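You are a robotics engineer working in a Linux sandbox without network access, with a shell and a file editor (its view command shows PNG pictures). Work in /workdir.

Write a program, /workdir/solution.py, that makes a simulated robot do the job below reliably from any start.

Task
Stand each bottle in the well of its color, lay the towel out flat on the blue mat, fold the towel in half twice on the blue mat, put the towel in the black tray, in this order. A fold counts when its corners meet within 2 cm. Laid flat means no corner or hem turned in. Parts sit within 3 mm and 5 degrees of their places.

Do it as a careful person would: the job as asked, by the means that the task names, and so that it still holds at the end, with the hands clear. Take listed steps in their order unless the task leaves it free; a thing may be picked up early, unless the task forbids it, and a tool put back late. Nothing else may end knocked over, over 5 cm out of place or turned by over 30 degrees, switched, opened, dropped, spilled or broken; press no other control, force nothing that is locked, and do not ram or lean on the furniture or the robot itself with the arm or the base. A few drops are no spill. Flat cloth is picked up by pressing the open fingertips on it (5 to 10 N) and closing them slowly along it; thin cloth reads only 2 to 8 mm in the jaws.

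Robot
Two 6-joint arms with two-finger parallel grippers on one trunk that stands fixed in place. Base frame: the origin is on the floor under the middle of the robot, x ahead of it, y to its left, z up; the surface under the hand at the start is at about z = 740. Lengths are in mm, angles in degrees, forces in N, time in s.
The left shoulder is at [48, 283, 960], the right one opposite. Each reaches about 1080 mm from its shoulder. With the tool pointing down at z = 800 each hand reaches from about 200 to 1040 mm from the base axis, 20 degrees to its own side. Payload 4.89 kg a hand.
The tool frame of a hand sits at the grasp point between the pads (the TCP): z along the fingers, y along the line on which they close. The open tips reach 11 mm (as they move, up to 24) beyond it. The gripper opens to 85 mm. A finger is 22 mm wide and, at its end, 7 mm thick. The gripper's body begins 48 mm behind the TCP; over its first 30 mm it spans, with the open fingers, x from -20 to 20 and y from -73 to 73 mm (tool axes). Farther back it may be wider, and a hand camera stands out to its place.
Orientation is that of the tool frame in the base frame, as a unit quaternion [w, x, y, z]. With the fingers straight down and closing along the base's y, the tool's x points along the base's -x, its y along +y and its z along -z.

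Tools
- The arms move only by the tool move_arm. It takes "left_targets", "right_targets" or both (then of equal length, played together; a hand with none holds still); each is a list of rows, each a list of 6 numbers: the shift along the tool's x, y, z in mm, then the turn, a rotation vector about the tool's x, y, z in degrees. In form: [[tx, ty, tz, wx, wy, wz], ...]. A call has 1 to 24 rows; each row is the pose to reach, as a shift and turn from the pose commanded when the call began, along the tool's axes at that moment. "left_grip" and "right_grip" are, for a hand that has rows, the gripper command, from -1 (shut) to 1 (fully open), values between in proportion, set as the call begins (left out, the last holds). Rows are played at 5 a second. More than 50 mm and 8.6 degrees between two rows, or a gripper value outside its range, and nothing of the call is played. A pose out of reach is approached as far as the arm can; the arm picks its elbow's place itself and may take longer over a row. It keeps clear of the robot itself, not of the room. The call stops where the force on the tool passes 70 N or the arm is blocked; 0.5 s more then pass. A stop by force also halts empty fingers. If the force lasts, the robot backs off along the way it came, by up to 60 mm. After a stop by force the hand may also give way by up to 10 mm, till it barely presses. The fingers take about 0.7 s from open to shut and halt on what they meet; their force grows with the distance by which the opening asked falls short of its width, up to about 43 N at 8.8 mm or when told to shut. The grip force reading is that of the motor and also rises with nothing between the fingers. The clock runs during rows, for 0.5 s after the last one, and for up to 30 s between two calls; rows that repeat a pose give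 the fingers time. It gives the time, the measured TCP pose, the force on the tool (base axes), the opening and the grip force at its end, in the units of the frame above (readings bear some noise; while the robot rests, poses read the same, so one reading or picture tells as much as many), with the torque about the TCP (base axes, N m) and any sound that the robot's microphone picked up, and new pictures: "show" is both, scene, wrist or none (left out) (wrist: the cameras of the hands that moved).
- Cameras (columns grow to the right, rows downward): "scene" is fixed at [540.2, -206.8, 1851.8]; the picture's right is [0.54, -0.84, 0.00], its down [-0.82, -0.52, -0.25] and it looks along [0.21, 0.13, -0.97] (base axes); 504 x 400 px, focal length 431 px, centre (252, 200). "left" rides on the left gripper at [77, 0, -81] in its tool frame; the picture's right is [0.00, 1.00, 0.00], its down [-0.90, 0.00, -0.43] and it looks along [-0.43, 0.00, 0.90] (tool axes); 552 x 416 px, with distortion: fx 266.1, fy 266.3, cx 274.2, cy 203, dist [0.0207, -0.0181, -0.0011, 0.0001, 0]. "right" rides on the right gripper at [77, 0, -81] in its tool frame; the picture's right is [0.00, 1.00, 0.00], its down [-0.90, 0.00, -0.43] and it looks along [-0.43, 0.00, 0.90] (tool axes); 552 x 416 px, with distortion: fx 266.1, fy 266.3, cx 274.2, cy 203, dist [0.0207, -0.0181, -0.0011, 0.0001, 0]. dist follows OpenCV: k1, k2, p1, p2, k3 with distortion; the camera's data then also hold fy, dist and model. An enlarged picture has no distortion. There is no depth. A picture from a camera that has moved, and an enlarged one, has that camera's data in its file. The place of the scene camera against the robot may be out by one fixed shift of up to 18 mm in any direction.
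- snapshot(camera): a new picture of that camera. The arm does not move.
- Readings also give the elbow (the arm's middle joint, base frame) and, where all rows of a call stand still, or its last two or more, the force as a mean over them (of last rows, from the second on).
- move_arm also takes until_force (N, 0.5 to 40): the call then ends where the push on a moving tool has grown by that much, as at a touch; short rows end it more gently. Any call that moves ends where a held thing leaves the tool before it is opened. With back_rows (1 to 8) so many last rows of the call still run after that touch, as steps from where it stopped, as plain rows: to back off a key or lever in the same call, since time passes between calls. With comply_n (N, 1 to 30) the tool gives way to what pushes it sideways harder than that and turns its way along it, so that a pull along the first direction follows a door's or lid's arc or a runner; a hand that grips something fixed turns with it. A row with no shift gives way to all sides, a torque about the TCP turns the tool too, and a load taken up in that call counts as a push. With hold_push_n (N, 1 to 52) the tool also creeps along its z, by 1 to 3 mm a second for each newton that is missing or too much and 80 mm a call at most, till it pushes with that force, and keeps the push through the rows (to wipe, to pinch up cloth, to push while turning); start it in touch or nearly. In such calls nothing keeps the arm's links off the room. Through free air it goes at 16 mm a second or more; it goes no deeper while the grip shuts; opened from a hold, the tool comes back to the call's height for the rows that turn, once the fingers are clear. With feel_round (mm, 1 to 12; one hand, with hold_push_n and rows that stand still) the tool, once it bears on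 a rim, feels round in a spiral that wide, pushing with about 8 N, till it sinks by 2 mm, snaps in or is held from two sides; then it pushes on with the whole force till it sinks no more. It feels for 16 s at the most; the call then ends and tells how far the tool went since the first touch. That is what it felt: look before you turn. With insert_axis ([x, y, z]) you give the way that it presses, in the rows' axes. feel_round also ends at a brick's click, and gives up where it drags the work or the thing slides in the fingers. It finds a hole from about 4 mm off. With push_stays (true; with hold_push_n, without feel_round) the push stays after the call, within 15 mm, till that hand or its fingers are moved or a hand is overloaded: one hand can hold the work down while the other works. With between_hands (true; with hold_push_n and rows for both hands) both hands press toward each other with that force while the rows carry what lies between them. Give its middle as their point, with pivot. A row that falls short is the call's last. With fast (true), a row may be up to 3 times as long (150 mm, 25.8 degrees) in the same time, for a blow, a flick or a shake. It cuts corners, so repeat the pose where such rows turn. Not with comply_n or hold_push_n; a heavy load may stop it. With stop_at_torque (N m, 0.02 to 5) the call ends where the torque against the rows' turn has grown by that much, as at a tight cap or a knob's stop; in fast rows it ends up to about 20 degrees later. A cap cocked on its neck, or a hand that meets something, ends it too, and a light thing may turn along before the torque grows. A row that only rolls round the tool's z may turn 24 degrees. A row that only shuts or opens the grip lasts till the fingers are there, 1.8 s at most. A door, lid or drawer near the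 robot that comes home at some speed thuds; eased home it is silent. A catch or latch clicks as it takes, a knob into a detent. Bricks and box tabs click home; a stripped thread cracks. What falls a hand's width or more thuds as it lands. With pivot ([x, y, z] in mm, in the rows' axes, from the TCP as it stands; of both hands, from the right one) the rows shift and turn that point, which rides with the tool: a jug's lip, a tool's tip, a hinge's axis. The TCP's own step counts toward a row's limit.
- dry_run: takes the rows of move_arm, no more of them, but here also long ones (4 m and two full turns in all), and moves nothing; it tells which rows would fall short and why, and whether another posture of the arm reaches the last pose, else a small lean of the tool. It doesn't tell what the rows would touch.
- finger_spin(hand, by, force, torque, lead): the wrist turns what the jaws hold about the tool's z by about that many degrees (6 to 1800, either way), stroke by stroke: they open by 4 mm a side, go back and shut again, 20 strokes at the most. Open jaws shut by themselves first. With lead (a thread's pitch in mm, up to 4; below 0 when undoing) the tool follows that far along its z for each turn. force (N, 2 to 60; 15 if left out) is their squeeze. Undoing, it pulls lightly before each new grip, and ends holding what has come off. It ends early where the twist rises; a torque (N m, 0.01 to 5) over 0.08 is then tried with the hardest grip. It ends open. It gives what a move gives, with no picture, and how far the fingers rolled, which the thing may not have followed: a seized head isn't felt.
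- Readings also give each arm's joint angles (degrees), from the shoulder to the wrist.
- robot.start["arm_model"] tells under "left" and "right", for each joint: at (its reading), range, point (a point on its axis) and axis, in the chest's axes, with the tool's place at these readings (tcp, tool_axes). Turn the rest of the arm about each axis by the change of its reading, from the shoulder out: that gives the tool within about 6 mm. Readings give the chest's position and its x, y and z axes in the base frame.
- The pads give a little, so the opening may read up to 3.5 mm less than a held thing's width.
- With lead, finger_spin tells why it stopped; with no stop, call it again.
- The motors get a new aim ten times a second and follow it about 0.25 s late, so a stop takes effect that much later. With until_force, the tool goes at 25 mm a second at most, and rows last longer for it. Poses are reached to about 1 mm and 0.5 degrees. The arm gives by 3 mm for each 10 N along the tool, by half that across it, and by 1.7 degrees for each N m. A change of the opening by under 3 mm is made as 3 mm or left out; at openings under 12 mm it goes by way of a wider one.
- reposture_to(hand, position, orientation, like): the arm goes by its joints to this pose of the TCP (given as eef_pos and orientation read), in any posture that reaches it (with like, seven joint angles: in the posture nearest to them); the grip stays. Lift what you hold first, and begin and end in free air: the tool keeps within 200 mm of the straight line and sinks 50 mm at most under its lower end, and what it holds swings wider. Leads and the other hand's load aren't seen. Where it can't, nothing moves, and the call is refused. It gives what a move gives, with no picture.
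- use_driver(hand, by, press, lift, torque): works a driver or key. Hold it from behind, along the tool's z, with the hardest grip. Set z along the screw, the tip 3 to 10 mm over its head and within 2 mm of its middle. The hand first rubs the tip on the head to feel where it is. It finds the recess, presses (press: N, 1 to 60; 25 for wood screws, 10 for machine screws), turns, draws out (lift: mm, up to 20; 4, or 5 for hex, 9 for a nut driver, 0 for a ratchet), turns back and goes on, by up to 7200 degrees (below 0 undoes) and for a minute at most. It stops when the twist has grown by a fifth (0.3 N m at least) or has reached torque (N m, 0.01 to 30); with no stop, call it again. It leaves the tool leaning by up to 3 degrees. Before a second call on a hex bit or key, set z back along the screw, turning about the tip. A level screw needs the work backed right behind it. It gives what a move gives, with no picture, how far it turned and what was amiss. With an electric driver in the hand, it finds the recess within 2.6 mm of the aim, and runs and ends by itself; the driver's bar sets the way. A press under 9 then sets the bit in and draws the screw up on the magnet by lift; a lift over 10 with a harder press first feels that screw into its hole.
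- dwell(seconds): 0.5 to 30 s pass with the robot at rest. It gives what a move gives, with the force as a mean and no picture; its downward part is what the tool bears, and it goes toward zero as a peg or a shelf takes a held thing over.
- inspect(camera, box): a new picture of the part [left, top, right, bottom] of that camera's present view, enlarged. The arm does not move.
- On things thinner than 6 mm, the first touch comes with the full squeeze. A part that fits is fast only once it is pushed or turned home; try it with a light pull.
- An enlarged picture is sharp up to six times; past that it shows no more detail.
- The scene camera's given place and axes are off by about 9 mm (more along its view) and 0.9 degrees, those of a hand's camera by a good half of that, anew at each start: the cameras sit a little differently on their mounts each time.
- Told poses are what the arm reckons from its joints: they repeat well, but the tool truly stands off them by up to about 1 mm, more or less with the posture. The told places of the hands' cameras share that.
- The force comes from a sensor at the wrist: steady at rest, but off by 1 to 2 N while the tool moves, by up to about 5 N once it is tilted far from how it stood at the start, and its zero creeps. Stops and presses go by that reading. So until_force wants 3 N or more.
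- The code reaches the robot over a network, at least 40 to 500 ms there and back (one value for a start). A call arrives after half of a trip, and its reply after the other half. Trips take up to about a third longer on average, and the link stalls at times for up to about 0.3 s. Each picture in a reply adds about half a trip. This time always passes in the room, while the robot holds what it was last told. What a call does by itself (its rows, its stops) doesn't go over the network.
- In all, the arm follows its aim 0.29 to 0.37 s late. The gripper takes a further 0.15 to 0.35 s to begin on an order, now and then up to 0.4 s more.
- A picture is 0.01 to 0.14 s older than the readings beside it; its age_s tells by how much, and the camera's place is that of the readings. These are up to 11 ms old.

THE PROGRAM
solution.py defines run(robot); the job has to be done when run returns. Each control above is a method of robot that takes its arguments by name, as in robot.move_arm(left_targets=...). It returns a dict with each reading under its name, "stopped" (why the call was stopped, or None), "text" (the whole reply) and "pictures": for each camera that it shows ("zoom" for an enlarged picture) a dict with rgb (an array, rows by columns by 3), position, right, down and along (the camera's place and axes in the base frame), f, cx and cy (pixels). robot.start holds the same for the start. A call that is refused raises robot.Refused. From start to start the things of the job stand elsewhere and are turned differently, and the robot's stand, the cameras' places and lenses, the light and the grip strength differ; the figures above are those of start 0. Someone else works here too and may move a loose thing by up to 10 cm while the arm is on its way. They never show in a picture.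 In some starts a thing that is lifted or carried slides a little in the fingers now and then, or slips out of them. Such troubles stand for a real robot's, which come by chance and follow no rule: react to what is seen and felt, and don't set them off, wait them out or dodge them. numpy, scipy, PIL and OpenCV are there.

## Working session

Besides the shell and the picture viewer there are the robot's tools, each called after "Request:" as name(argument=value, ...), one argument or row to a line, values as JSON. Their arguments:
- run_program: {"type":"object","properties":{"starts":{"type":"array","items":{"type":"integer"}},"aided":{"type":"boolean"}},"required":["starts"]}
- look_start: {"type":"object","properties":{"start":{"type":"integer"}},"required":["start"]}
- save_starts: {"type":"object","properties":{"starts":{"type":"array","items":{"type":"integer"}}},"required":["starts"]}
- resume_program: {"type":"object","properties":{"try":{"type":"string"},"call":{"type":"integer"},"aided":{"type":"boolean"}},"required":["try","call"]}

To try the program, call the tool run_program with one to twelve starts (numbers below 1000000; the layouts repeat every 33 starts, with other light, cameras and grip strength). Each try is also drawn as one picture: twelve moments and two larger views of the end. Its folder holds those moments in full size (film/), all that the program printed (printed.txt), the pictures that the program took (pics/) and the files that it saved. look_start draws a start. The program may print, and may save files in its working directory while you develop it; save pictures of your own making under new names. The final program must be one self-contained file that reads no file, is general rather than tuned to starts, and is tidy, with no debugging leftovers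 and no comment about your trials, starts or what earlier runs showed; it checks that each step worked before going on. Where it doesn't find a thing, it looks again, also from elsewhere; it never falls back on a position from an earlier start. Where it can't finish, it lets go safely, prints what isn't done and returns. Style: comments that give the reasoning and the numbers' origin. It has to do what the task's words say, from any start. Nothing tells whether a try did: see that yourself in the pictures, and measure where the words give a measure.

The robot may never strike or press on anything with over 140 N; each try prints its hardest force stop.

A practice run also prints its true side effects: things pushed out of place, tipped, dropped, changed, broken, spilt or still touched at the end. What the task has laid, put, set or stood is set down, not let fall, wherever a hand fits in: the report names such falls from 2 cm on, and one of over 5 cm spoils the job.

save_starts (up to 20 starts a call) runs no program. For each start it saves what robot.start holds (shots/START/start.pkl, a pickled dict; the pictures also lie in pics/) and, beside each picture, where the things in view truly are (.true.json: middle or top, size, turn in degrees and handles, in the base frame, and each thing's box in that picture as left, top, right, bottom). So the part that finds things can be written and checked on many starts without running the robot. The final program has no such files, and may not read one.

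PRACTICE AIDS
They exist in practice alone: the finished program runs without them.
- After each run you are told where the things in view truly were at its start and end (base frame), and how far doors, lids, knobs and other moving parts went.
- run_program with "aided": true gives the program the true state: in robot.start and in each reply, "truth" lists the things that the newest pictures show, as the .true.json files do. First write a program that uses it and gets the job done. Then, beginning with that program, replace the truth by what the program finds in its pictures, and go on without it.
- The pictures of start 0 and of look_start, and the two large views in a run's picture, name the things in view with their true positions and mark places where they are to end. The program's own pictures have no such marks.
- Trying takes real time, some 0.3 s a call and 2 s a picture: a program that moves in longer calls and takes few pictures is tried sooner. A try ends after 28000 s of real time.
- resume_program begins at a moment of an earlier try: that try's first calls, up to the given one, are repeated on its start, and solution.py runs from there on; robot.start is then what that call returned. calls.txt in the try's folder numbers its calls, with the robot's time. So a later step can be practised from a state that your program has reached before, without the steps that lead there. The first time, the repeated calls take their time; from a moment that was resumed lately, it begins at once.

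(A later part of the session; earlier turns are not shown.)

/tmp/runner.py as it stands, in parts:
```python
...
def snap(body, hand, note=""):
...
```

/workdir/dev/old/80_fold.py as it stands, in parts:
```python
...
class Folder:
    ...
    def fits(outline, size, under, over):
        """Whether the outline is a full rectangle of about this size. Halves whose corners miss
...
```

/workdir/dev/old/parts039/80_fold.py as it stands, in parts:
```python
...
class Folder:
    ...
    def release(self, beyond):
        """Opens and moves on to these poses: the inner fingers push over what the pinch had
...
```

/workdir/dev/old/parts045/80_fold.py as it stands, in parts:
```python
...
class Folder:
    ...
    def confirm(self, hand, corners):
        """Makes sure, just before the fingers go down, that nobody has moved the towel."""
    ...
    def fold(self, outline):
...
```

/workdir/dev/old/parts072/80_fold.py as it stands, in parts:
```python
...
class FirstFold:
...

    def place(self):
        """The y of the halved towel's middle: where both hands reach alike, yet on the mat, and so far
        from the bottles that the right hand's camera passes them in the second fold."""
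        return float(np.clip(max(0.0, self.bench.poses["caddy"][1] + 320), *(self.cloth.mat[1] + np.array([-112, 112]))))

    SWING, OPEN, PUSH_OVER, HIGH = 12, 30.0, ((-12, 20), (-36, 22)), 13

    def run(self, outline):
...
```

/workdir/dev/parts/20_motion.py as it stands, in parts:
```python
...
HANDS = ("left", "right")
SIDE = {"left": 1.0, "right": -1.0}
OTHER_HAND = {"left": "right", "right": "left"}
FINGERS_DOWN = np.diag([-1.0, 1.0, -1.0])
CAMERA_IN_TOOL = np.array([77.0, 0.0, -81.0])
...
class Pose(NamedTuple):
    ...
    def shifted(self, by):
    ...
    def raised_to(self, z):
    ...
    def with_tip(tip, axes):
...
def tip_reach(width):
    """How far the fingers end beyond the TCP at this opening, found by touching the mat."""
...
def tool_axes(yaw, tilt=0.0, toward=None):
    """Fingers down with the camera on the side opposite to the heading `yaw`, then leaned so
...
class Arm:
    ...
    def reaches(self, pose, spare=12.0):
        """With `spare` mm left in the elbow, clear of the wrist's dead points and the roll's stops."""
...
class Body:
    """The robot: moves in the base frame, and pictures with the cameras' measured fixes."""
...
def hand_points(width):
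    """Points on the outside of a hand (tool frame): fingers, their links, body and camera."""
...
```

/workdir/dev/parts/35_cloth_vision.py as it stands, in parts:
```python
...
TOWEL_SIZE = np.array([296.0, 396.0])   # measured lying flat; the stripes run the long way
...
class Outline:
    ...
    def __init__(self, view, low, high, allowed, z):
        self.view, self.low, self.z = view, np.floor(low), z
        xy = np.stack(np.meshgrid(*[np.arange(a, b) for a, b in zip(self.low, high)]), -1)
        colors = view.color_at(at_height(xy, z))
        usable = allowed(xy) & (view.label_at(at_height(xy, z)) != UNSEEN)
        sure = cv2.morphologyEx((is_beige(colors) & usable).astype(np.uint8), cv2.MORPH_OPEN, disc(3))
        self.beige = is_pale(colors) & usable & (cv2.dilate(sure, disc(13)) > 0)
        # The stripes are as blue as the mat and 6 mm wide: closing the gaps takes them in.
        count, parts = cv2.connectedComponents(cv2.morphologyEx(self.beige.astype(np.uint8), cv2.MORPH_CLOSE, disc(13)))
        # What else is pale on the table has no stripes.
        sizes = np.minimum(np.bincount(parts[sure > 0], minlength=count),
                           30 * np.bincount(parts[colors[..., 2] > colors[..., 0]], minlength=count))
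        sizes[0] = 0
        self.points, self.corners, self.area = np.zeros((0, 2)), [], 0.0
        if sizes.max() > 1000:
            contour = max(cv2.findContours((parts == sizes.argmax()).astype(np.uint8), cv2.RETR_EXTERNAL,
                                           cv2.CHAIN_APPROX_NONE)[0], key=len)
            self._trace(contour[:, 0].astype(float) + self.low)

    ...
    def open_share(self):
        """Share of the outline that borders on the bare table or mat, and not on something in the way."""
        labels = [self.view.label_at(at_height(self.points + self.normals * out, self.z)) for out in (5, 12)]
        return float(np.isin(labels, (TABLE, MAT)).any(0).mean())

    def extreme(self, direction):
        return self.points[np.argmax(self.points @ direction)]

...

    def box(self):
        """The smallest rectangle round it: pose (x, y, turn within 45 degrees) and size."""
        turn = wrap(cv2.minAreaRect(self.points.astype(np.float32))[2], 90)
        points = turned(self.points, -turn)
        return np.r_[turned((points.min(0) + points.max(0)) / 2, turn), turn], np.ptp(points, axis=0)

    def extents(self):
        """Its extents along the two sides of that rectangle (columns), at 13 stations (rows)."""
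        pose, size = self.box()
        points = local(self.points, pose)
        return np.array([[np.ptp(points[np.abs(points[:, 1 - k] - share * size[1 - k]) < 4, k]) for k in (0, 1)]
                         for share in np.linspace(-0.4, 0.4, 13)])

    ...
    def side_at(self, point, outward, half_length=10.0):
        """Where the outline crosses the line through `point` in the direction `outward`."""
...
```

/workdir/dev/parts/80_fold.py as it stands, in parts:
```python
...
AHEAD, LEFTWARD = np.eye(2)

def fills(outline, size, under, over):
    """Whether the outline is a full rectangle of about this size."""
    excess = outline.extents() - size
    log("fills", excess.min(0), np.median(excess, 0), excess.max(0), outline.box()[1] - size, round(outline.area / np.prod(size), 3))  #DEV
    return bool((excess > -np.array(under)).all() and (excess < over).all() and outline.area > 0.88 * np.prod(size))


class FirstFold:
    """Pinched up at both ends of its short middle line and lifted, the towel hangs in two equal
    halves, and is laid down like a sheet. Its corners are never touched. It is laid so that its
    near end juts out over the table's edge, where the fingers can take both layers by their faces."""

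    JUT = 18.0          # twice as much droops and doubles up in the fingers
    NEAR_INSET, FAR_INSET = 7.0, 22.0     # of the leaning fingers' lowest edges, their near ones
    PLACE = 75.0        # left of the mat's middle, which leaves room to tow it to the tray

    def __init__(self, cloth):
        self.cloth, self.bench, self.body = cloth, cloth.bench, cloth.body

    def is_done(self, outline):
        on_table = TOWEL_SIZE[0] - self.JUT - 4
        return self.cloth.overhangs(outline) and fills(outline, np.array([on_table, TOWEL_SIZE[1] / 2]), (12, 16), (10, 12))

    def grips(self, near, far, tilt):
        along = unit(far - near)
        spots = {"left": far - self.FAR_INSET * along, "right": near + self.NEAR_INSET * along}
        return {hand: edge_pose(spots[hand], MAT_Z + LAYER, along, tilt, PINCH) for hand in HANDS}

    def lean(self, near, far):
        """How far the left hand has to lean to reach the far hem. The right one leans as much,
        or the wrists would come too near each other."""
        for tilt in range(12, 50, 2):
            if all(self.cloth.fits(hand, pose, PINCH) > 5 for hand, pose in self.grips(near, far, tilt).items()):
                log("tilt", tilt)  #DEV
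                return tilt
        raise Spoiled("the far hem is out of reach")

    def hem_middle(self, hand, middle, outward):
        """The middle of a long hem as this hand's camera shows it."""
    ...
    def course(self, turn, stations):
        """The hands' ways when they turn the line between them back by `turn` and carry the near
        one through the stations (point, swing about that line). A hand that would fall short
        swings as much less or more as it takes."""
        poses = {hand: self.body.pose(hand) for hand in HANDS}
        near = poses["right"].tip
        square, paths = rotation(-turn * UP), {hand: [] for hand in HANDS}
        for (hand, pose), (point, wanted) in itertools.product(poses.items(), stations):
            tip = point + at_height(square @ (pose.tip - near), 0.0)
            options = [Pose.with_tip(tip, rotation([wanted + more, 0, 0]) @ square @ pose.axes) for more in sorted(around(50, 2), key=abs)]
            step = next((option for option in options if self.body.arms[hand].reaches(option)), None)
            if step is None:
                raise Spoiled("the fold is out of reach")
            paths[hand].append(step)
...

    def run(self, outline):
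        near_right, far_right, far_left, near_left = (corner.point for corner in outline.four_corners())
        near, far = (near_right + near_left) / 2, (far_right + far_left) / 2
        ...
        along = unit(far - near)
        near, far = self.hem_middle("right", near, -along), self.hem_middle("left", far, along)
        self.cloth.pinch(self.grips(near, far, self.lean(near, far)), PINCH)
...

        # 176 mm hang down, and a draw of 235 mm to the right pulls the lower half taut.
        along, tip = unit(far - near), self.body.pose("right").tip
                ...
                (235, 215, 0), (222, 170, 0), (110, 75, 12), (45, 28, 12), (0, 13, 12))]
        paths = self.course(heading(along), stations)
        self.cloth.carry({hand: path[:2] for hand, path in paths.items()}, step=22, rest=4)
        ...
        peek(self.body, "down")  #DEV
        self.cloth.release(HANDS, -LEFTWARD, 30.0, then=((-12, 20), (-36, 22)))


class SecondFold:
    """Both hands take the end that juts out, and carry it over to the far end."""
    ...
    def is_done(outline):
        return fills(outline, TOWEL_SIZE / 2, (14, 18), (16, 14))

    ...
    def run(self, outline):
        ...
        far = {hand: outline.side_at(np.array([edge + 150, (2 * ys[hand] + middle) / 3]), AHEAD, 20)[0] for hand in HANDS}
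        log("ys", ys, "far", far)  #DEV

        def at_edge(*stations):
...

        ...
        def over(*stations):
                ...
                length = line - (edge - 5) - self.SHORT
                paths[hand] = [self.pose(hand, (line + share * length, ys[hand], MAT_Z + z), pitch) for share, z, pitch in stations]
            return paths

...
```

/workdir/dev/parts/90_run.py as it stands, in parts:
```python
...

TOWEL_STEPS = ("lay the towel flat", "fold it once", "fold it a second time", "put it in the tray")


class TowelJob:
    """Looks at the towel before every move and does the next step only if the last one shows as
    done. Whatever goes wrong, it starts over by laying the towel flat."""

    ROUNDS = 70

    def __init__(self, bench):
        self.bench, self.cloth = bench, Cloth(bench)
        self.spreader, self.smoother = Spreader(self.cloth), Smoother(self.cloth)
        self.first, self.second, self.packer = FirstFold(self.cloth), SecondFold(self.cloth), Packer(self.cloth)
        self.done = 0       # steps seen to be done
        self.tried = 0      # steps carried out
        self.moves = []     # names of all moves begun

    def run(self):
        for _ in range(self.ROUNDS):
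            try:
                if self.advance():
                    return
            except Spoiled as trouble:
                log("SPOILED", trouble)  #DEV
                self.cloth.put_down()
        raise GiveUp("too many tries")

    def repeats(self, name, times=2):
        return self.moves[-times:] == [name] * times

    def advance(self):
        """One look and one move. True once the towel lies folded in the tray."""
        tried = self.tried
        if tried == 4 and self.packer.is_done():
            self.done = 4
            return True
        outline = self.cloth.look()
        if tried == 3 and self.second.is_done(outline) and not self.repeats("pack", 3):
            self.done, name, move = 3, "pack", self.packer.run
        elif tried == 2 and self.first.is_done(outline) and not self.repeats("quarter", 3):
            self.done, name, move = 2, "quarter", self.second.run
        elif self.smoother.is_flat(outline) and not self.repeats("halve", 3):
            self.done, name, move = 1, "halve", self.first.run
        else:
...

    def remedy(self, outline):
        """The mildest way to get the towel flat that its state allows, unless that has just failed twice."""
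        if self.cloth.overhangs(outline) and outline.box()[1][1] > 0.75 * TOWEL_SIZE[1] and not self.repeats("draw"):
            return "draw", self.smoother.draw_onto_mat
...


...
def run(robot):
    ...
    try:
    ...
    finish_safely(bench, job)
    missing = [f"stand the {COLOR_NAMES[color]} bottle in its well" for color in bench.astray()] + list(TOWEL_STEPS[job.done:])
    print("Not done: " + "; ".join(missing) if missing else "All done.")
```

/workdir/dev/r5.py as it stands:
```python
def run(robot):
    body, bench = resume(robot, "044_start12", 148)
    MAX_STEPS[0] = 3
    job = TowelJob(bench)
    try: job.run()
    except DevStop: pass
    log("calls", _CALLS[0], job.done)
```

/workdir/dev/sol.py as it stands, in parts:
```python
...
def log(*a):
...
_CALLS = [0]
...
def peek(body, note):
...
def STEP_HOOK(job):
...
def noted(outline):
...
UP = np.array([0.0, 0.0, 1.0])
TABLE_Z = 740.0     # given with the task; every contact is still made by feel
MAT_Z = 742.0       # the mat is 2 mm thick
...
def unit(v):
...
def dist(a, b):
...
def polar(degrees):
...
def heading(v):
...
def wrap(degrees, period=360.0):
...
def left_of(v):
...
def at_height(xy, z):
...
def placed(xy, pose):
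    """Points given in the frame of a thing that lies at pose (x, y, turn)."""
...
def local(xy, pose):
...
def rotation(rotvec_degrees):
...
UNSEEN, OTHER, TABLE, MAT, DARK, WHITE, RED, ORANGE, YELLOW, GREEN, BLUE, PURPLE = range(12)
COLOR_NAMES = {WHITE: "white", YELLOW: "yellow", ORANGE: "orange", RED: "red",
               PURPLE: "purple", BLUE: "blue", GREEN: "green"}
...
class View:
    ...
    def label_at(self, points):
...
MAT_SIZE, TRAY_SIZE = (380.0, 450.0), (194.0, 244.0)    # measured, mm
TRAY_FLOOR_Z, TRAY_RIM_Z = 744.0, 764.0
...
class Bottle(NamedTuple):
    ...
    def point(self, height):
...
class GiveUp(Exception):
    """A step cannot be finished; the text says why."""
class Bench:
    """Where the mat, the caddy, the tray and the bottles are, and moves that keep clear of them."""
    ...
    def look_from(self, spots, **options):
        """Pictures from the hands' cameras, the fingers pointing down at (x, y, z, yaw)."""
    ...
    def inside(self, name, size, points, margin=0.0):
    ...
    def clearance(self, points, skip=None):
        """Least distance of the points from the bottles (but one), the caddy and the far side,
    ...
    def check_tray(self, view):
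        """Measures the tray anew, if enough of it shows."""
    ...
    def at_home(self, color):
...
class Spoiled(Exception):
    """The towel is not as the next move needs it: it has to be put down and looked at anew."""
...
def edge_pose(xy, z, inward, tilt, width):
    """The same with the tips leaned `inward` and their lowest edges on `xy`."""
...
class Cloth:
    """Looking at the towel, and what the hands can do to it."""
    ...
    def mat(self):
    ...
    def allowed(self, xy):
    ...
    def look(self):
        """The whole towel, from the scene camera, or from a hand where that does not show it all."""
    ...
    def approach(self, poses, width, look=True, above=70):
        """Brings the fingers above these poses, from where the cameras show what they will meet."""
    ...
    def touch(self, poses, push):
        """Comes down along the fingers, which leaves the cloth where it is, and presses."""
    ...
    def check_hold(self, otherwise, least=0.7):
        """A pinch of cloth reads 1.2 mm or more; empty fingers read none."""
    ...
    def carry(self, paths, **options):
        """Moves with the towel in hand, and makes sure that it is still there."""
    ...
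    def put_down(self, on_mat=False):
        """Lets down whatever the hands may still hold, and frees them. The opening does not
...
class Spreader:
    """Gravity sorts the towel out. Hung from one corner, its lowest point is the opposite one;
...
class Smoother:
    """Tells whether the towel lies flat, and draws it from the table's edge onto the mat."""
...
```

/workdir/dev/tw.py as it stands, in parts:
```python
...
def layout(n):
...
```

View /workdir/pics/m.png

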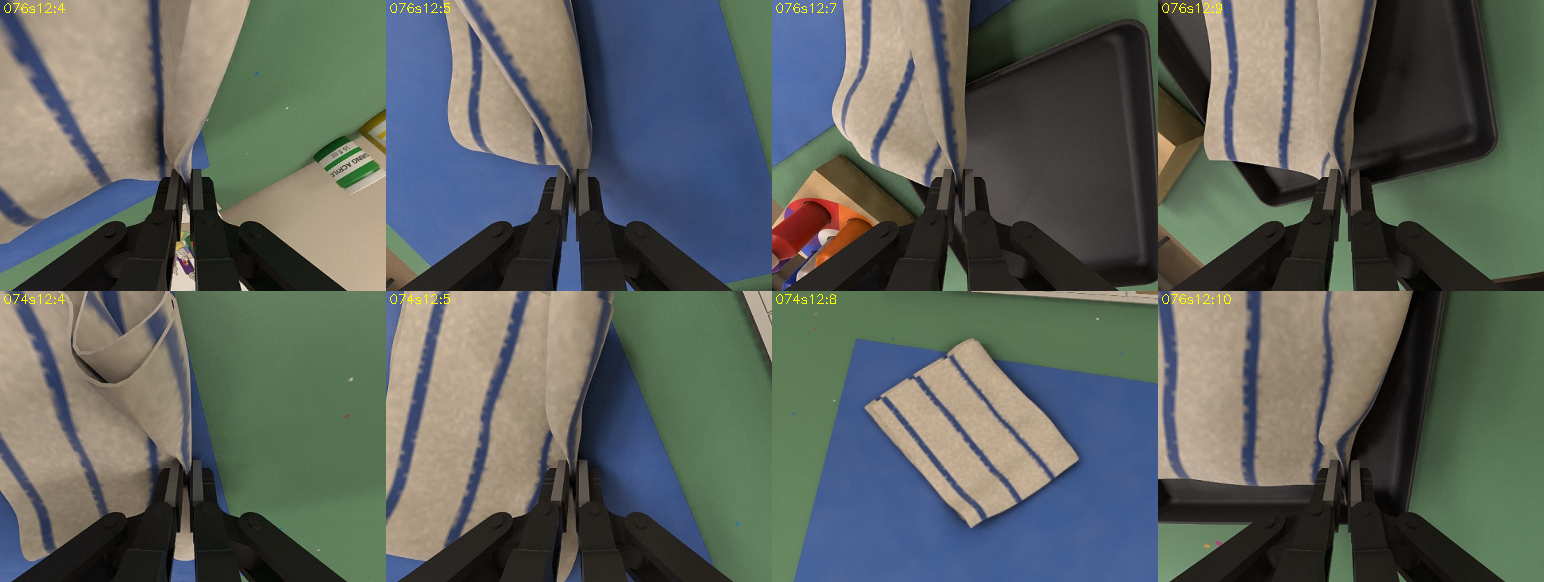

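```bash
cd /workdir/dev; cat > parts/85_tray.py <<'EOF'
# ---------------------------------------------------------------- step 4: into the tray

class Packer:
    """Hung from one hand, the folded towel would droop and its layers slide apart, and the left hand
    does not reach the tray. So it is towed like a sledge, by its second fold, which holds all four
    layers. A towed sheet swings about a point behind the grip, as a trailer does about its axle;
    the ways are planned for that point: (x, y, heading)."""

    DEPTH = 18.0                # of the grip
    SLOPE, PUSH = 10.0, 5.0     # the outer finger bears on the mat while the inner one rests on four layers
    TURNED = -213.0             # then it heads for the tray with the corner where both folds meet

    def __init__(self, cloth):
        self.cloth, self.bench, self.body = cloth, cloth.bench, cloth.body

    def grip(self, outline, turn, inset):
        """Gathers up the second fold, `inset` from the first. The hand follows its closing fingers so
        that the inner one stays put: if that moved, it would drag the top layer along.
        Returns the heading from the towel's middle to the grip."""
        pose, _ = outline.box(turn)
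        inward, width = polar(pose[2]), self.DEPTH + 8
        first_fold = outline.side_at(pose[:2] - 40 * inward, left_of(inward), 20)
        edge = outline.side_at(first_fold - inset * left_of(inward), -inward, 12)
        axes = tool_axes(pose[2] + 90, self.SLOPE, pose[2])
        middle = at_height(edge + (self.DEPTH - width / 2) * inward, MAT_Z + 1 + (width / 2 + 7) * abs(axes[2, 1]))
        grip = Pose(middle - tip_reach(width) * axes[:, 2], axes)
        if self.cloth.fits("right", grip, width) < 5:
            raise Spoiled("the folded towel is out of reach")
        self.cloth.approach({"right": grip}, width)
        self.cloth.confirm("right", [edge - 60 * left_of(inward), edge + 40 * inward + inset * left_of(inward)][:1 + (inset < 50)])
        self.cloth.touch({"right": grip}, self.PUSH)
        self.cloth.holding.add("right")
        start = self.body.pose("right")
        for opening in np.linspace(width, 0, 4)[1:]:
            aim = start.shifted(at_height(inward * (width - max(opening, 4)) / 2, 0.0)).raised_to(self.body.pose("right").point[2])
            self.body.move({"right": aim}, rest=1, widths={"right": opening}, hold_push_n=self.PUSH)
        peek(self.body, f"scooped w{self.body.width('right')}")  #DEV
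        self.cloth.check_hold("the fingers did not get the fold")
        return pose[2] + heading(local(self.body.pose("right").tip[:2], pose)) % 360

    def tow(self, direction, way, trail, heights):
        """Leads the axle, `trail` behind the grip and now heading in `direction`, through these poses.
        `heights` are those of the fingertips over the table. The hand leans only as reach wants it."""
        arm, path = self.body.arms["right"], []
        for (*axle, new), z in zip(way, heights):
            tip = at_height(axle + trail * polar(new), TABLE_Z + z)
            axes = rotation((new - direction) * UP) @ self.body.pose("right").axes
            outward = at_height(-left_of(unit((tip - arm.base)[:2])), 0.0)
            poses = (Pose.with_tip(tip, rotation(outward * lean) @ axes) for lean in range(0, 50, 2))
            pose = next((pose for pose in poses if arm.reaches(pose)), None)
            if pose is None or self.bench.clearance(pose.point + hand_points(5) @ pose.axes.T) < 3:
                raise Spoiled("there is no room to tow the towel")
            path.append(pose)
        self.cloth.carry({"right": path}, step=13, rest=1)

    def in_tray(self, across, along):
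        """A point of the tray: `across` away from the robot, `along` toward the mat."""
        x, y, turn = self.bench.poses["tray"]
        return placed(np.array([across, along]), np.array([x, y, wrap(turn, 180)]))

    def turn_round(self, outline):
        """Only with the second fold on the far side can the towel swing into the tray. Held by a corner,
        its inner side would roll under in this half turn; held by the middle, it stays flat."""
        trail, radius = 120.0, 85.0
        self.bench.check_tray(self.body.view("scene"))
        direction = self.grip(outline, 0.0, TOWEL_SIZE[1] / 4)
        start = self.body.pose("right").tip[:2] - trail * polar(direction)
        centre = start - radius * left_of(polar(direction))
        # The towel ends up 100 mm beyond that centre; it is to lie in line with its way into the tray,
        # yet so near that it passes the card.
        lane = min(self.in_tray(*self.AXLE)[0], self.cloth.mat[0] + 75)
        centre += max(centre[0] - (lane - 100), 0.0) * polar(direction)
        way = [np.r_[centre + radius * left_of(polar(angle)), angle] for angle in np.linspace(direction, self.TURNED + 180, 17)]
        self.tow(direction, way, trail, [10] * len(way))
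        peek(self.body, "turned")  #DEV
        self.cloth.release(["right"], polar(way[-1][2]), self.DEPTH + 8)

    def is_turned(self, outline):
        return fills(outline, TOWEL_SIZE / 2, (16, 20), (18, 16), self.TURNED) and abs(outline.box(self.TURNED)[0][2] - self.TURNED) < 25

    # Towed by a corner, the towel is 236 mm broad. With its axle here its far side ends up just
    # inside the rim, and its near side passes the caddy.
    AXLE, LAST_GRIP = (-30.0, 68.0), (50.0, -86.0)

    def tow_in(self, outline):
        """From the corner where both folds meet, the towel's own middle, all layers are pulled alike, and
        the swept-back sides ride up over the rim. A last swing about the axle lays it square."""
        trail = dist(np.array(self.AXLE), self.LAST_GRIP)      # longer than before, as the front is off the ground
        direction = self.grip(outline, self.TURNED, 20.0)
        start = self.body.pose("right").tip[:2] - trail * polar(direction)
        self.bench.check_tray(self.body.view("scene"))
        axle = self.in_tray(*self.AXLE)
        run, last = heading(axle - start), heading(self.in_tray(*self.LAST_GRIP) - axle)
        log("direction", direction, run, last)  #DEV
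        to_go = np.array([min(330, 0.8 * dist(start, axle)), 250, 170, 110, 0])
        way = [np.r_[axle - rest * polar(run), run] for rest in to_go] + [np.r_[axle, angle] for angle in np.linspace(run, last, 7)[1:]]
        self.tow(direction, way, trail, [10, 62, 62, 62, 45, 45, 45, 45, 41, 31, 18])
        snap(self.body, "right", "in the tray")  #DEV
        self.cloth.release(["right"], self.in_tray(1, 0) - self.in_tray(0, 0), self.DEPTH + 8)

    def is_done(self):
        """It lies within the rim and is about as large as before: no layer has slid out or flapped open."""
        tray = self.bench.poses["tray"]
        view = self.bench.look_from({"right": (tray[0] + 10, tray[1], 960, 0)})["right"]
        outline = self.cloth.outline(view, tray[:2], 220, z=TRAY_FLOOR_Z + 10)
        noted(outline)  #DEV
        log("inside", outline and [round(self.bench.inside("tray", TRAY_SIZE, outline.points, m).mean(), 2) for m in (0, 8, 16)])  #DEV
        return bool(outline and 0.19 < outline.area / TOWEL_SIZE.prod() < 0.28
                    and self.bench.inside("tray", TRAY_SIZE, outline.points, 8).mean() > 0.9)
EOF
cat > ed.py <<'EOF'
def sub(f,a,b,n=1):
    f='/workdir/dev/parts/'+f if '/' not in f else f
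    s=open(f).read(); assert s.count(a)==n,(f,a,s.count(a)); open(f,'w').write(s.replace(a,b))
def between(f,a,b,new):
    f='/workdir/dev/parts/'+f if '/' not in f else f
    s=open(f).read(); assert s.count(a)==1,(f,a,s.count(a)); i=s.index(a); j=s.index(b,i) if b else len(s)
    open(f,'w').write(s[:i]+new+s[j:])
EOF
python3 - <<'EOF'
from ed import *
sub('35_cloth_vision.py','''    def box(self):
        """The smallest rectangle round it: pose (x, y, turn within 45 degrees) and size."""
        turn = wrap(cv2.minAreaRect(self.points.astype(np.float32))[2], 90)''','''    def box(self, about=0.0):
        """The smallest rectangle round it: pose (x, y, turn within 45 degrees of `about`) and size."""
        turn = about + wrap(cv2.minAreaRect(self.points.astype(np.float32))[2] - about, 90)''')
sub('35_cloth_vision.py','''    def extents(self):''','''    def extents(self, about=0.0):''')
sub('35_cloth_vision.py','''        pose, size = self.box()
        points = local''','''        pose, size = self.box(about)
        points = local''')
sub('35_cloth_vision.py','''        self.view, self.low, self.z = view, np.floor(low), z''','''        self.view, self.low, self.z, self.allowed = view, np.floor(low), z, allowed''')
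between('35_cloth_vision.py','        """Share of the outline that borders','    def extreme','''        """Share of the outline that borders on the bare table or mat, or runs along the table's edge,
        and is not cut short by something in the way."""
        beyond = [self.points + self.normals * out for out in (5, 12)]
        labels = [self.view.label_at(at_height(points, self.z)) for points in beyond]
        return float((np.isin(labels, (TABLE, MAT)).any(0) | (~self.allowed(beyond[0]) & (self.normals[:, 0] < -0.7))).mean())

''')
between('80_fold.py','def fills','class FirstFold','''def fills(outline, size, under, over, turn=0.0):
    """Whether the outline is a full rectangle of about this size."""
    excess = outline.extents(turn) - size
    log("fills", excess.min(0), np.median(excess, 0), excess.max(0), outline.box(turn)[1] - size, round(outline.area / np.prod(size), 3))  #DEV
    return bool((excess > -np.array(under)).all() and (excess < over).all() and outline.area > 0.88 * np.prod(size))


''')
sub('80_fold.py','''    PLACE = 75.0        # left of the mat's middle, which leaves room to tow it to the tray
''','''    BIAS = 2.0          # toward the upper half, which gains twice that when the pinches open
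''')
sub('80_fold.py','''        spots = {"left": far - self.FAR_INSET * along, "right": near + self.NEAR_INSET * along}
        return {hand: edge_pose(spots[hand], MAT_Z''','''        spots = {"right": far - self.FAR_INSET * along, "left": near + self.NEAR_INSET * along}
        return {hand: edge_pose(spots[hand] - self.BIAS * left_of(along), MAT_Z''')
sub('80_fold.py','How far the left hand has to lean to reach the far hem. The right one','How far the right hand has to lean to reach the far hem. The left one')
sub('80_fold.py','near = poses["right"].tip','near = poses["left"].tip')
sub('80_fold.py','''self.hem_middle("right", near, -along), self.hem_middle("left", far, along)''','''self.hem_middle("left", near, -along), self.hem_middle("right", far, along)''')
between('80_fold.py','        # 176 mm hang down','        paths = self.course','''        # 176 mm hang down, and a draw of 235 mm to the left pulls the lower half taut.
        along, tip = unit(far - near), self.body.pose("left").tip
        x = self.bench.near_edge - self.JUT + (tip[:2] - near) @ along
        y = self.place() + TOWEL_SIZE[1] / 4 - 18
        stations = [(at_height(tip[:2] - 30 * AHEAD, MAT_Z + 110), 0)] + [
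            (np.array([x, y - back, MAT_Z + z]), swing) for back, z, swing in (
                (235, 215, 0), (222, 170, 0), (110, 75, -12), (45, 28, -12), (0, 13, -12))]
''')
sub('80_fold.py','self.cloth.release(HANDS, -LEFTWARD, 30.0','self.cloth.release(HANDS, LEFTWARD, 30.0')
sub('80_fold.py','''    def run(self, outline):
        near_right''','''    def place(self):
        """The y of the halved towel's middle: where both hands reach alike, yet on the mat, and so far
        from the bottles that the right hand's camera passes them in the second fold."""
        return float(np.clip(max(0.0, self.bench.poses["caddy"][1] + 320), *(self.cloth.mat[1] + np.array([-112, 112]))))

    def run(self, outline):
        near_right''')
sub('80_fold.py','''        return fills(outline, TOWEL_SIZE / 2, (14, 18), (16, 14))''','''        return fills(outline, TOWEL_SIZE / 2, (14, 18), (16, 14)) and abs(outline.box()[0][2]) < 20''')
sub('80_fold.py','''        log("ys", ys, "far", far)  #DEV
''','''        skew = np.mean([outline.side_at(np.array([far[hand] - 20, middle]), SIDE[hand] * LEFTWARD)[1] - ys[hand] for hand in HANDS])
        log("ys", ys, "far", far, "skew", skew)  #DEV
''')
sub('80_fold.py','''(line + share * length, ys[hand], MAT_Z + z), pitch) for share, z, pitch in stations]''','''(line + share * length, ys[hand] + skew * (share + 1) / 2, MAT_Z + z), pitch)
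                               for share, z, pitch in stations]''')
between('90_run.py','TOWEL_STEPS =','    def remedy','''class TowelJob:
    """Looks at the towel before every move and does the next step only if the last one shows as
    done. Whatever goes wrong, it starts over by laying the towel flat."""

    ROUNDS = 70

    def __init__(self, bench):
        self.cloth = cloth = Cloth(bench)
        self.spreader, self.smoother, self.packer = Spreader(cloth), Smoother(cloth), Packer(cloth)
        first, second = FirstFold(cloth), SecondFold(cloth)
        # Each step: its name, what the towel has to look like before it, and its move.
        self.steps = [("fold the towel in half", self.smoother.is_flat, first.run),
                      ("fold it a second time", first.is_done, second.run),
                      ("turn it toward the tray", second.is_done, self.packer.turn_round),
                      ("put it in the tray", self.packer.is_turned, self.packer.tow_in)]
        self.next = 0       # the step that is due if the last move has worked
        self.undone = ["lay the towel flat"] + [name for name, _, _ in self.steps]
        self.moves = []     # names of all moves begun

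    def run(self):
        for _ in range(self.ROUNDS):
            try:
                if self.next == len(self.steps) and self.packer.is_done():
                    self.undone = []
                    return
                self.advance(self.cloth.look())
            except Spoiled as trouble:
                log("SPOILED", trouble)  #DEV
                if self.cloth.holding:
                    self.next = 0
                    self.cloth.put_down()
        raise GiveUp("too many tries")

    def repeats(self, name, times):
        return self.moves[-times:] == [name] * times

    def advance(self, outline):
        names = [name for name, _, _ in self.steps]
        for index in sorted({self.next % len(self.steps), 0}, reverse=True):
            name, is_ready, move = self.steps[index]
            if is_ready(outline) and not self.repeats(name, 3):
                self.next, self.undone, then = index, names[index:], index + 1
                break
        else:
            name, move = self.remedy(outline)
            self.next, self.undone, then = 0, ["lay the towel flat"] + names, 0
        log("== step", name, f"#{_CALLS[0]}")  #DEV
        STEP_HOOK(self)  #DEV
        self.moves.append(name)
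        move(outline)
        self.next = then

''')
sub('90_run.py','not self.repeats("draw"):','not self.repeats("draw", 2):')
sub('90_run.py','list(TOWEL_STEPS[job.done:])','job.undone')
sub('20_motion.py','OTHER_HAND = {"left": "right", "right": "left"}\n','')
EOF
grep -n OTHER_HAND parts/*; sed -i 's/MAX_STEPS\[0\] = 3/MAX_STEPS[0] = 4/; s/job.done/job.undone/' r5.py; ./mk.sh r5.py
cat > tw3.py <<'EOF'
from tw import *
# dry check of the reach in both stages
class B: pass
for n in range(20):
    m,c,t=layout(n); tt=wrap(t[2]+90,180)
    body=Body.__new__(Body); body.arms={'right':arm}; bench=Bench(body); bench.poses=dict(mat=np.r_[m[:2],0],caddy=c,tray=np.r_[t[:2],tt])
    bench.bottles={k:bench.at_home(k) for k in COLOR_NAMES}
    cloth=Cloth(bench); p=Packer(cloth); y0=FirstFold(cloth).place()
    lane=min(p.in_tray(*p.AXLE)[0],m[0]+75); out=[]
    for dx in (0,15,30):
        pose=np.array([lane+dx,y0+85+37,-213.]); axes=tool_axes(pose[2]+90,10,pose[2])
        out.append(round(cloth.fits('right',Pose.with_tip(at_height(placed(np.array([-69,80.]),pose),745),axes),26)))
    print(n,round(y0),round(lane),out,end=' | ')
EOF
python3 tw3.py
```

```text
0 0 890 [-1, -1, -1] | 1 0 890 [-1, -1, -1] | 2 0 878 [-1, -1, -1] | 3 0 890 [-1, -1, -1] | 4 0 890 [-1, -1, -1] | 5 0 890 [-1, -1, -1] | 6 0 890 [-1, -1, -1] | 7 46 887 [-1, -1, -1] | 8 7 890 [-1, -1, -1] | 9 0 890 [-1, -1, -1] | 10 0 890 [-1, -1, -1] | 11 0 890 [-1, -1, -1] | 12 0 890 [-1, -1, -1] | 13 0 890 [-1, -1, -1] | 14 0 886 [-1, -1, -1] | 15 -3 890 [-1, -1, -1] | 16 -3 909 [-1, -1, -1] | 17 0 890 [-1, -1, -1] | 18 52 890 [-1, -1, -1] | 19 13 890 [-1, -1, -1] | 
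```

```bash
cd /workdir/dev; ls; wc -l parts/*; cat parts/85_tray.py; cat tw3.py; cat tw.py
```

```text
__pycache__
bseq.py
build.py
cal.pkl
claims
col.py
col2.py
crop.py
dbg.py
dr.py
ed.py
f1.py
f2.py
fake.py
gather.py
land_stats.py
last.sh
lg.sh
lgc.py
lib0.py
mk.sh
mont.py
old
parts
pinches.py
r1.py
r2.py
r3.py
r4.py
r5.py
r_all.py
r_bottles.py
r_fold2.py
r_land.py
r_tray_cross.py
raw.py
rect.py
seq.py
show.sh
sol.py
st.py
t2.py
t3.py
t_cal.py
t_col.py
t_corn.py
t_fake.py
t_out.py
tl.sh
top.py
tw.py
tw2.py
tw3.py
views.py
vv.py
xp.py
     7 parts/00_head.py
   111 parts/05_dev.py
   327 parts/10_vision.py
   214 parts/20_motion.py
   118 parts/30_bottle_vision.py
   154 parts/35_cloth_vision.py
   239 parts/40_bench.py
   265 parts/50_bottles.py
   236 parts/60_cloth.py
   166 parts/70_spread.py
    47 parts/75_hem.py
   163 parts/80_fold.py
   109 parts/85_tray.py
    90 parts/90_run.py
  2246 total
# ---------------------------------------------------------------- step 4: into the tray

class Packer:
    """Hung from one hand, the folded towel would droop and its layers slide apart, and the left hand
    does not reach the tray. So it is towed like a sledge, by its second fold, which holds all four
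    layers. A towed sheet swings about a point behind the grip, as a trailer does about its axle;
    the ways are planned for that point: (x, y, heading)."""

    DEPTH = 18.0                # of the grip
    SLOPE, PUSH = 10.0, 5.0     # the outer finger bears on the mat while the inner one rests on four layers
    TURNED = -213.0             # then it heads for the tray with the corner where both folds meet

    def __init__(self, cloth):
        self.cloth, self.bench, self.body = cloth, cloth.bench, cloth.body

    def grip(self, outline, turn, inset):
        """Gathers up the second fold, `inset` from the first. The hand follows its closing fingers so
        that the inner one stays put: if that moved, it would drag the top layer along.
        Returns the heading from the towel's middle to the grip."""
        pose, _ = outline.box(turn)
        inward, width = polar(pose[2]), self.DEPTH + 8
        first_fold = outline.side_at(pose[:2] - 40 * inward, left_of(inward), 20)
        edge = outline.side_at(first_fold - inset * left_of(inward), -inward, 12)
        axes = tool_axes(pose[2] + 90, self.SLOPE, pose[2])
        middle = at_height(edge + (self.DEPTH - width / 2) * inward, MAT_Z + 1 + (width / 2 + 7) * abs(axes[2, 1]))
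        grip = Pose(middle - tip_reach(width) * axes[:, 2], axes)
        if self.cloth.fits("right", grip, width) < 5:
            raise Spoiled("the folded towel is out of reach")
        self.cloth.approach({"right": grip}, width)
        self.cloth.confirm("right", [edge - 60 * left_of(inward), edge + 40 * inward + inset * left_of(inward)][:1 + (inset < 50)])
        self.cloth.touch({"right": grip}, self.PUSH)
        self.cloth.holding.add("right")
        start = self.body.pose("right")
        for opening in np.linspace(width, 0, 4)[1:]:
            aim = start.shifted(at_height(inward * (width - max(opening, 4)) / 2, 0.0)).raised_to(self.body.pose("right").point[2])
            self.body.move({"right": aim}, rest=1, widths={"right": opening}, hold_push_n=self.PUSH)
        peek(self.body, f"scooped w{self.body.width('right')}")  #DEV
        self.cloth.check_hold("the fingers did not get the fold")
        return pose[2] + heading(local(self.body.pose("right").tip[:2], pose)) % 360

    def tow(self, direction, way, trail, heights):
        """Leads the axle, `trail` behind the grip and now heading in `direction`, through these poses.
        `heights` are those of the fingertips over the table. The hand leans only as reach wants it."""
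        arm, path = self.body.arms["right"], []
        for (*axle, new), z in zip(way, heights):
            tip = at_height(axle + trail * polar(new), TABLE_Z + z)
            axes = rotation((new - direction) * UP) @ self.body.pose("right").axes
            outward = at_height(-left_of(unit((tip - arm.base)[:2])), 0.0)
            poses = (Pose.with_tip(tip, rotation(outward * lean) @ axes) for lean in range(0, 50, 2))
            pose = next((pose for pose in poses if arm.reaches(pose)), None)
            if pose is None or self.bench.clearance(pose.point + hand_points(5) @ pose.axes.T) < 3:
                raise Spoiled("there is no room to tow the towel")
            path.append(pose)
        self.cloth.carry({"right": path}, step=13, rest=1)

    def in_tray(self, across, along):
        """A point of the tray: `across` away from the robot, `along` toward the mat."""
        x, y, turn = self.bench.poses["tray"]
        return placed(np.array([across, along]), np.array([x, y, wrap(turn, 180)]))

    def turn_round(self, outline):
        """Only with the second fold on the far side can the towel swing into the tray. Held by a corner,
        its inner side would roll under in this half turn; held by the middle, it stays flat."""
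        trail, radius = 120.0, 85.0
        self.bench.check_tray(self.body.view("scene"))
        direction = self.grip(outline, 0.0, TOWEL_SIZE[1] / 4)
        start = self.body.pose("right").tip[:2] - trail * polar(direction)
        centre = start - radius * left_of(polar(direction))
        # The towel ends up 100 mm beyond that centre; it is to lie in line with its way into the tray,
        # yet so near that it passes the card.
        lane = min(self.in_tray(*self.AXLE)[0], self.cloth.mat[0] + 75)
        centre += max(centre[0] - (lane - 100), 0.0) * polar(direction)
        way = [np.r_[centre + radius * left_of(polar(angle)), angle] for angle in np.linspace(direction, self.TURNED + 180, 17)]
        self.tow(direction, way, trail, [10] * len(way))
        peek(self.body, "turned")  #DEV
        self.cloth.release(["right"], polar(way[-1][2]), self.DEPTH + 8)

    def is_turned(self, outline):
        return fills(outline, TOWEL_SIZE / 2, (16, 20), (18, 16), self.TURNED) and abs(outline.box(self.TURNED)[0][2] - self.TURNED) < 25

    # Towed by a corner, the towel is 236 mm broad. With its axle here its far side ends up just
    # inside the rim, and its near side passes the caddy.
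    AXLE, LAST_GRIP = (-30.0, 68.0), (50.0, -86.0)

    def tow_in(self, outline):
        """From the corner where both folds meet, the towel's own middle, all layers are pulled alike, and
        the swept-back sides ride up over the rim. A last swing about the axle lays it square."""
        trail = dist(np.array(self.AXLE), self.LAST_GRIP)      # longer than before, as the front is off the ground
        direction = self.grip(outline, self.TURNED, 20.0)
        start = self.body.pose("right").tip[:2] - trail * polar(direction)
        self.bench.check_tray(self.body.view("scene"))
        axle = self.in_tray(*self.AXLE)
        run, last = heading(axle - start), heading(self.in_tray(*self.LAST_GRIP) - axle)
        log("direction", direction, run, last)  #DEV
        to_go = np.array([min(330, 0.8 * dist(start, axle)), 250, 170, 110, 0])
        way = [np.r_[axle - rest * polar(run), run] for rest in to_go] + [np.r_[axle, angle] for angle in np.linspace(run, last, 7)[1:]]
        self.tow(direction, way, trail, [10, 62, 62, 62, 45, 45, 45, 45, 41, 31, 18])
        snap(self.body, "right", "in the tray")  #DEV
        self.cloth.release(["right"], self.in_tray(1, 0) - self.in_tray(0, 0), self.DEPTH + 8)

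    def is_done(self):
        """It lies within the rim and is about as large as before: no layer has slid out or flapped open."""
        tray = self.bench.poses["tray"]
        view = self.bench.look_from({"right": (tray[0] + 10, tray[1], 960, 0)})["right"]
        outline = self.cloth.outline(view, tray[:2], 220, z=TRAY_FLOOR_Z + 10)
        noted(outline)  #DEV
        log("inside", outline and [round(self.bench.inside("tray", TRAY_SIZE, outline.points, m).mean(), 2) for m in (0, 8, 16)])  #DEV
        return bool(outline and 0.19 < outline.area / TOWEL_SIZE.prod() < 0.28
                    and self.bench.inside("tray", TRAY_SIZE, outline.points, 8).mean() > 0.9)
from tw import *
# dry check of the reach in both stages
class B: pass
for n in range(20):
    m,c,t=layout(n); tt=wrap(t[2]+90,180)
    body=Body.__new__(Body); body.arms={'right':arm}; bench=Bench(body); bench.poses=dict(mat=np.r_[m[:2],0],caddy=c,tray=np.r_[t[:2],tt])
    bench.bottles={k:bench.at_home(k) for k in COLOR_NAMES}
    cloth=Cloth(bench); p=Packer(cloth); y0=FirstFold(cloth).place()
    lane=min(p.in_tray(*p.AXLE)[0],m[0]+75); out=[]
    for dx in (0,15,30):
        pose=np.array([lane+dx,y0+85+37,-213.]); axes=tool_axes(pose[2]+90,10,pose[2])
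        out.append(round(cloth.fits('right',Pose.with_tip(at_height(placed(np.array([-69,80.]),pose),745),axes),26)))
    print(n,round(y0),round(lane),out,end=' | ')
import json,glob,pickle,sys
exec(open('../solution.py').read().split('def run(robot)')[0])
start=pickle.load(open('../shots/0/start.pkl','rb')); arm=Arm('right',start)
def layout(n):
    T={}
    for f in glob.glob(f'../shots/{n}/**/*.true.json',recursive=True):
        j=json.load(open(f)); j=j if isinstance(j,list) else j.get('things',j)
        for t in j: T[t['name']]=t
    g=lambda k:(lambda t:np.r_[(t.get('centre') or t.get('top') or t.get('middle'))[:2],t.get('yaw',0)])(T[k])
    return g('blue mat'),g('color wheel caddy'),g('linen tray' if 'linen tray' in T else 'black tray')
if __name__=='__main__':
    for n in range(20):
        m,c,t=layout(n); print(n,m[:2],c[:2]-m[:2],c[2].round(),t[:2]-m[:2],wrap(t[2]+90,180).round())
```

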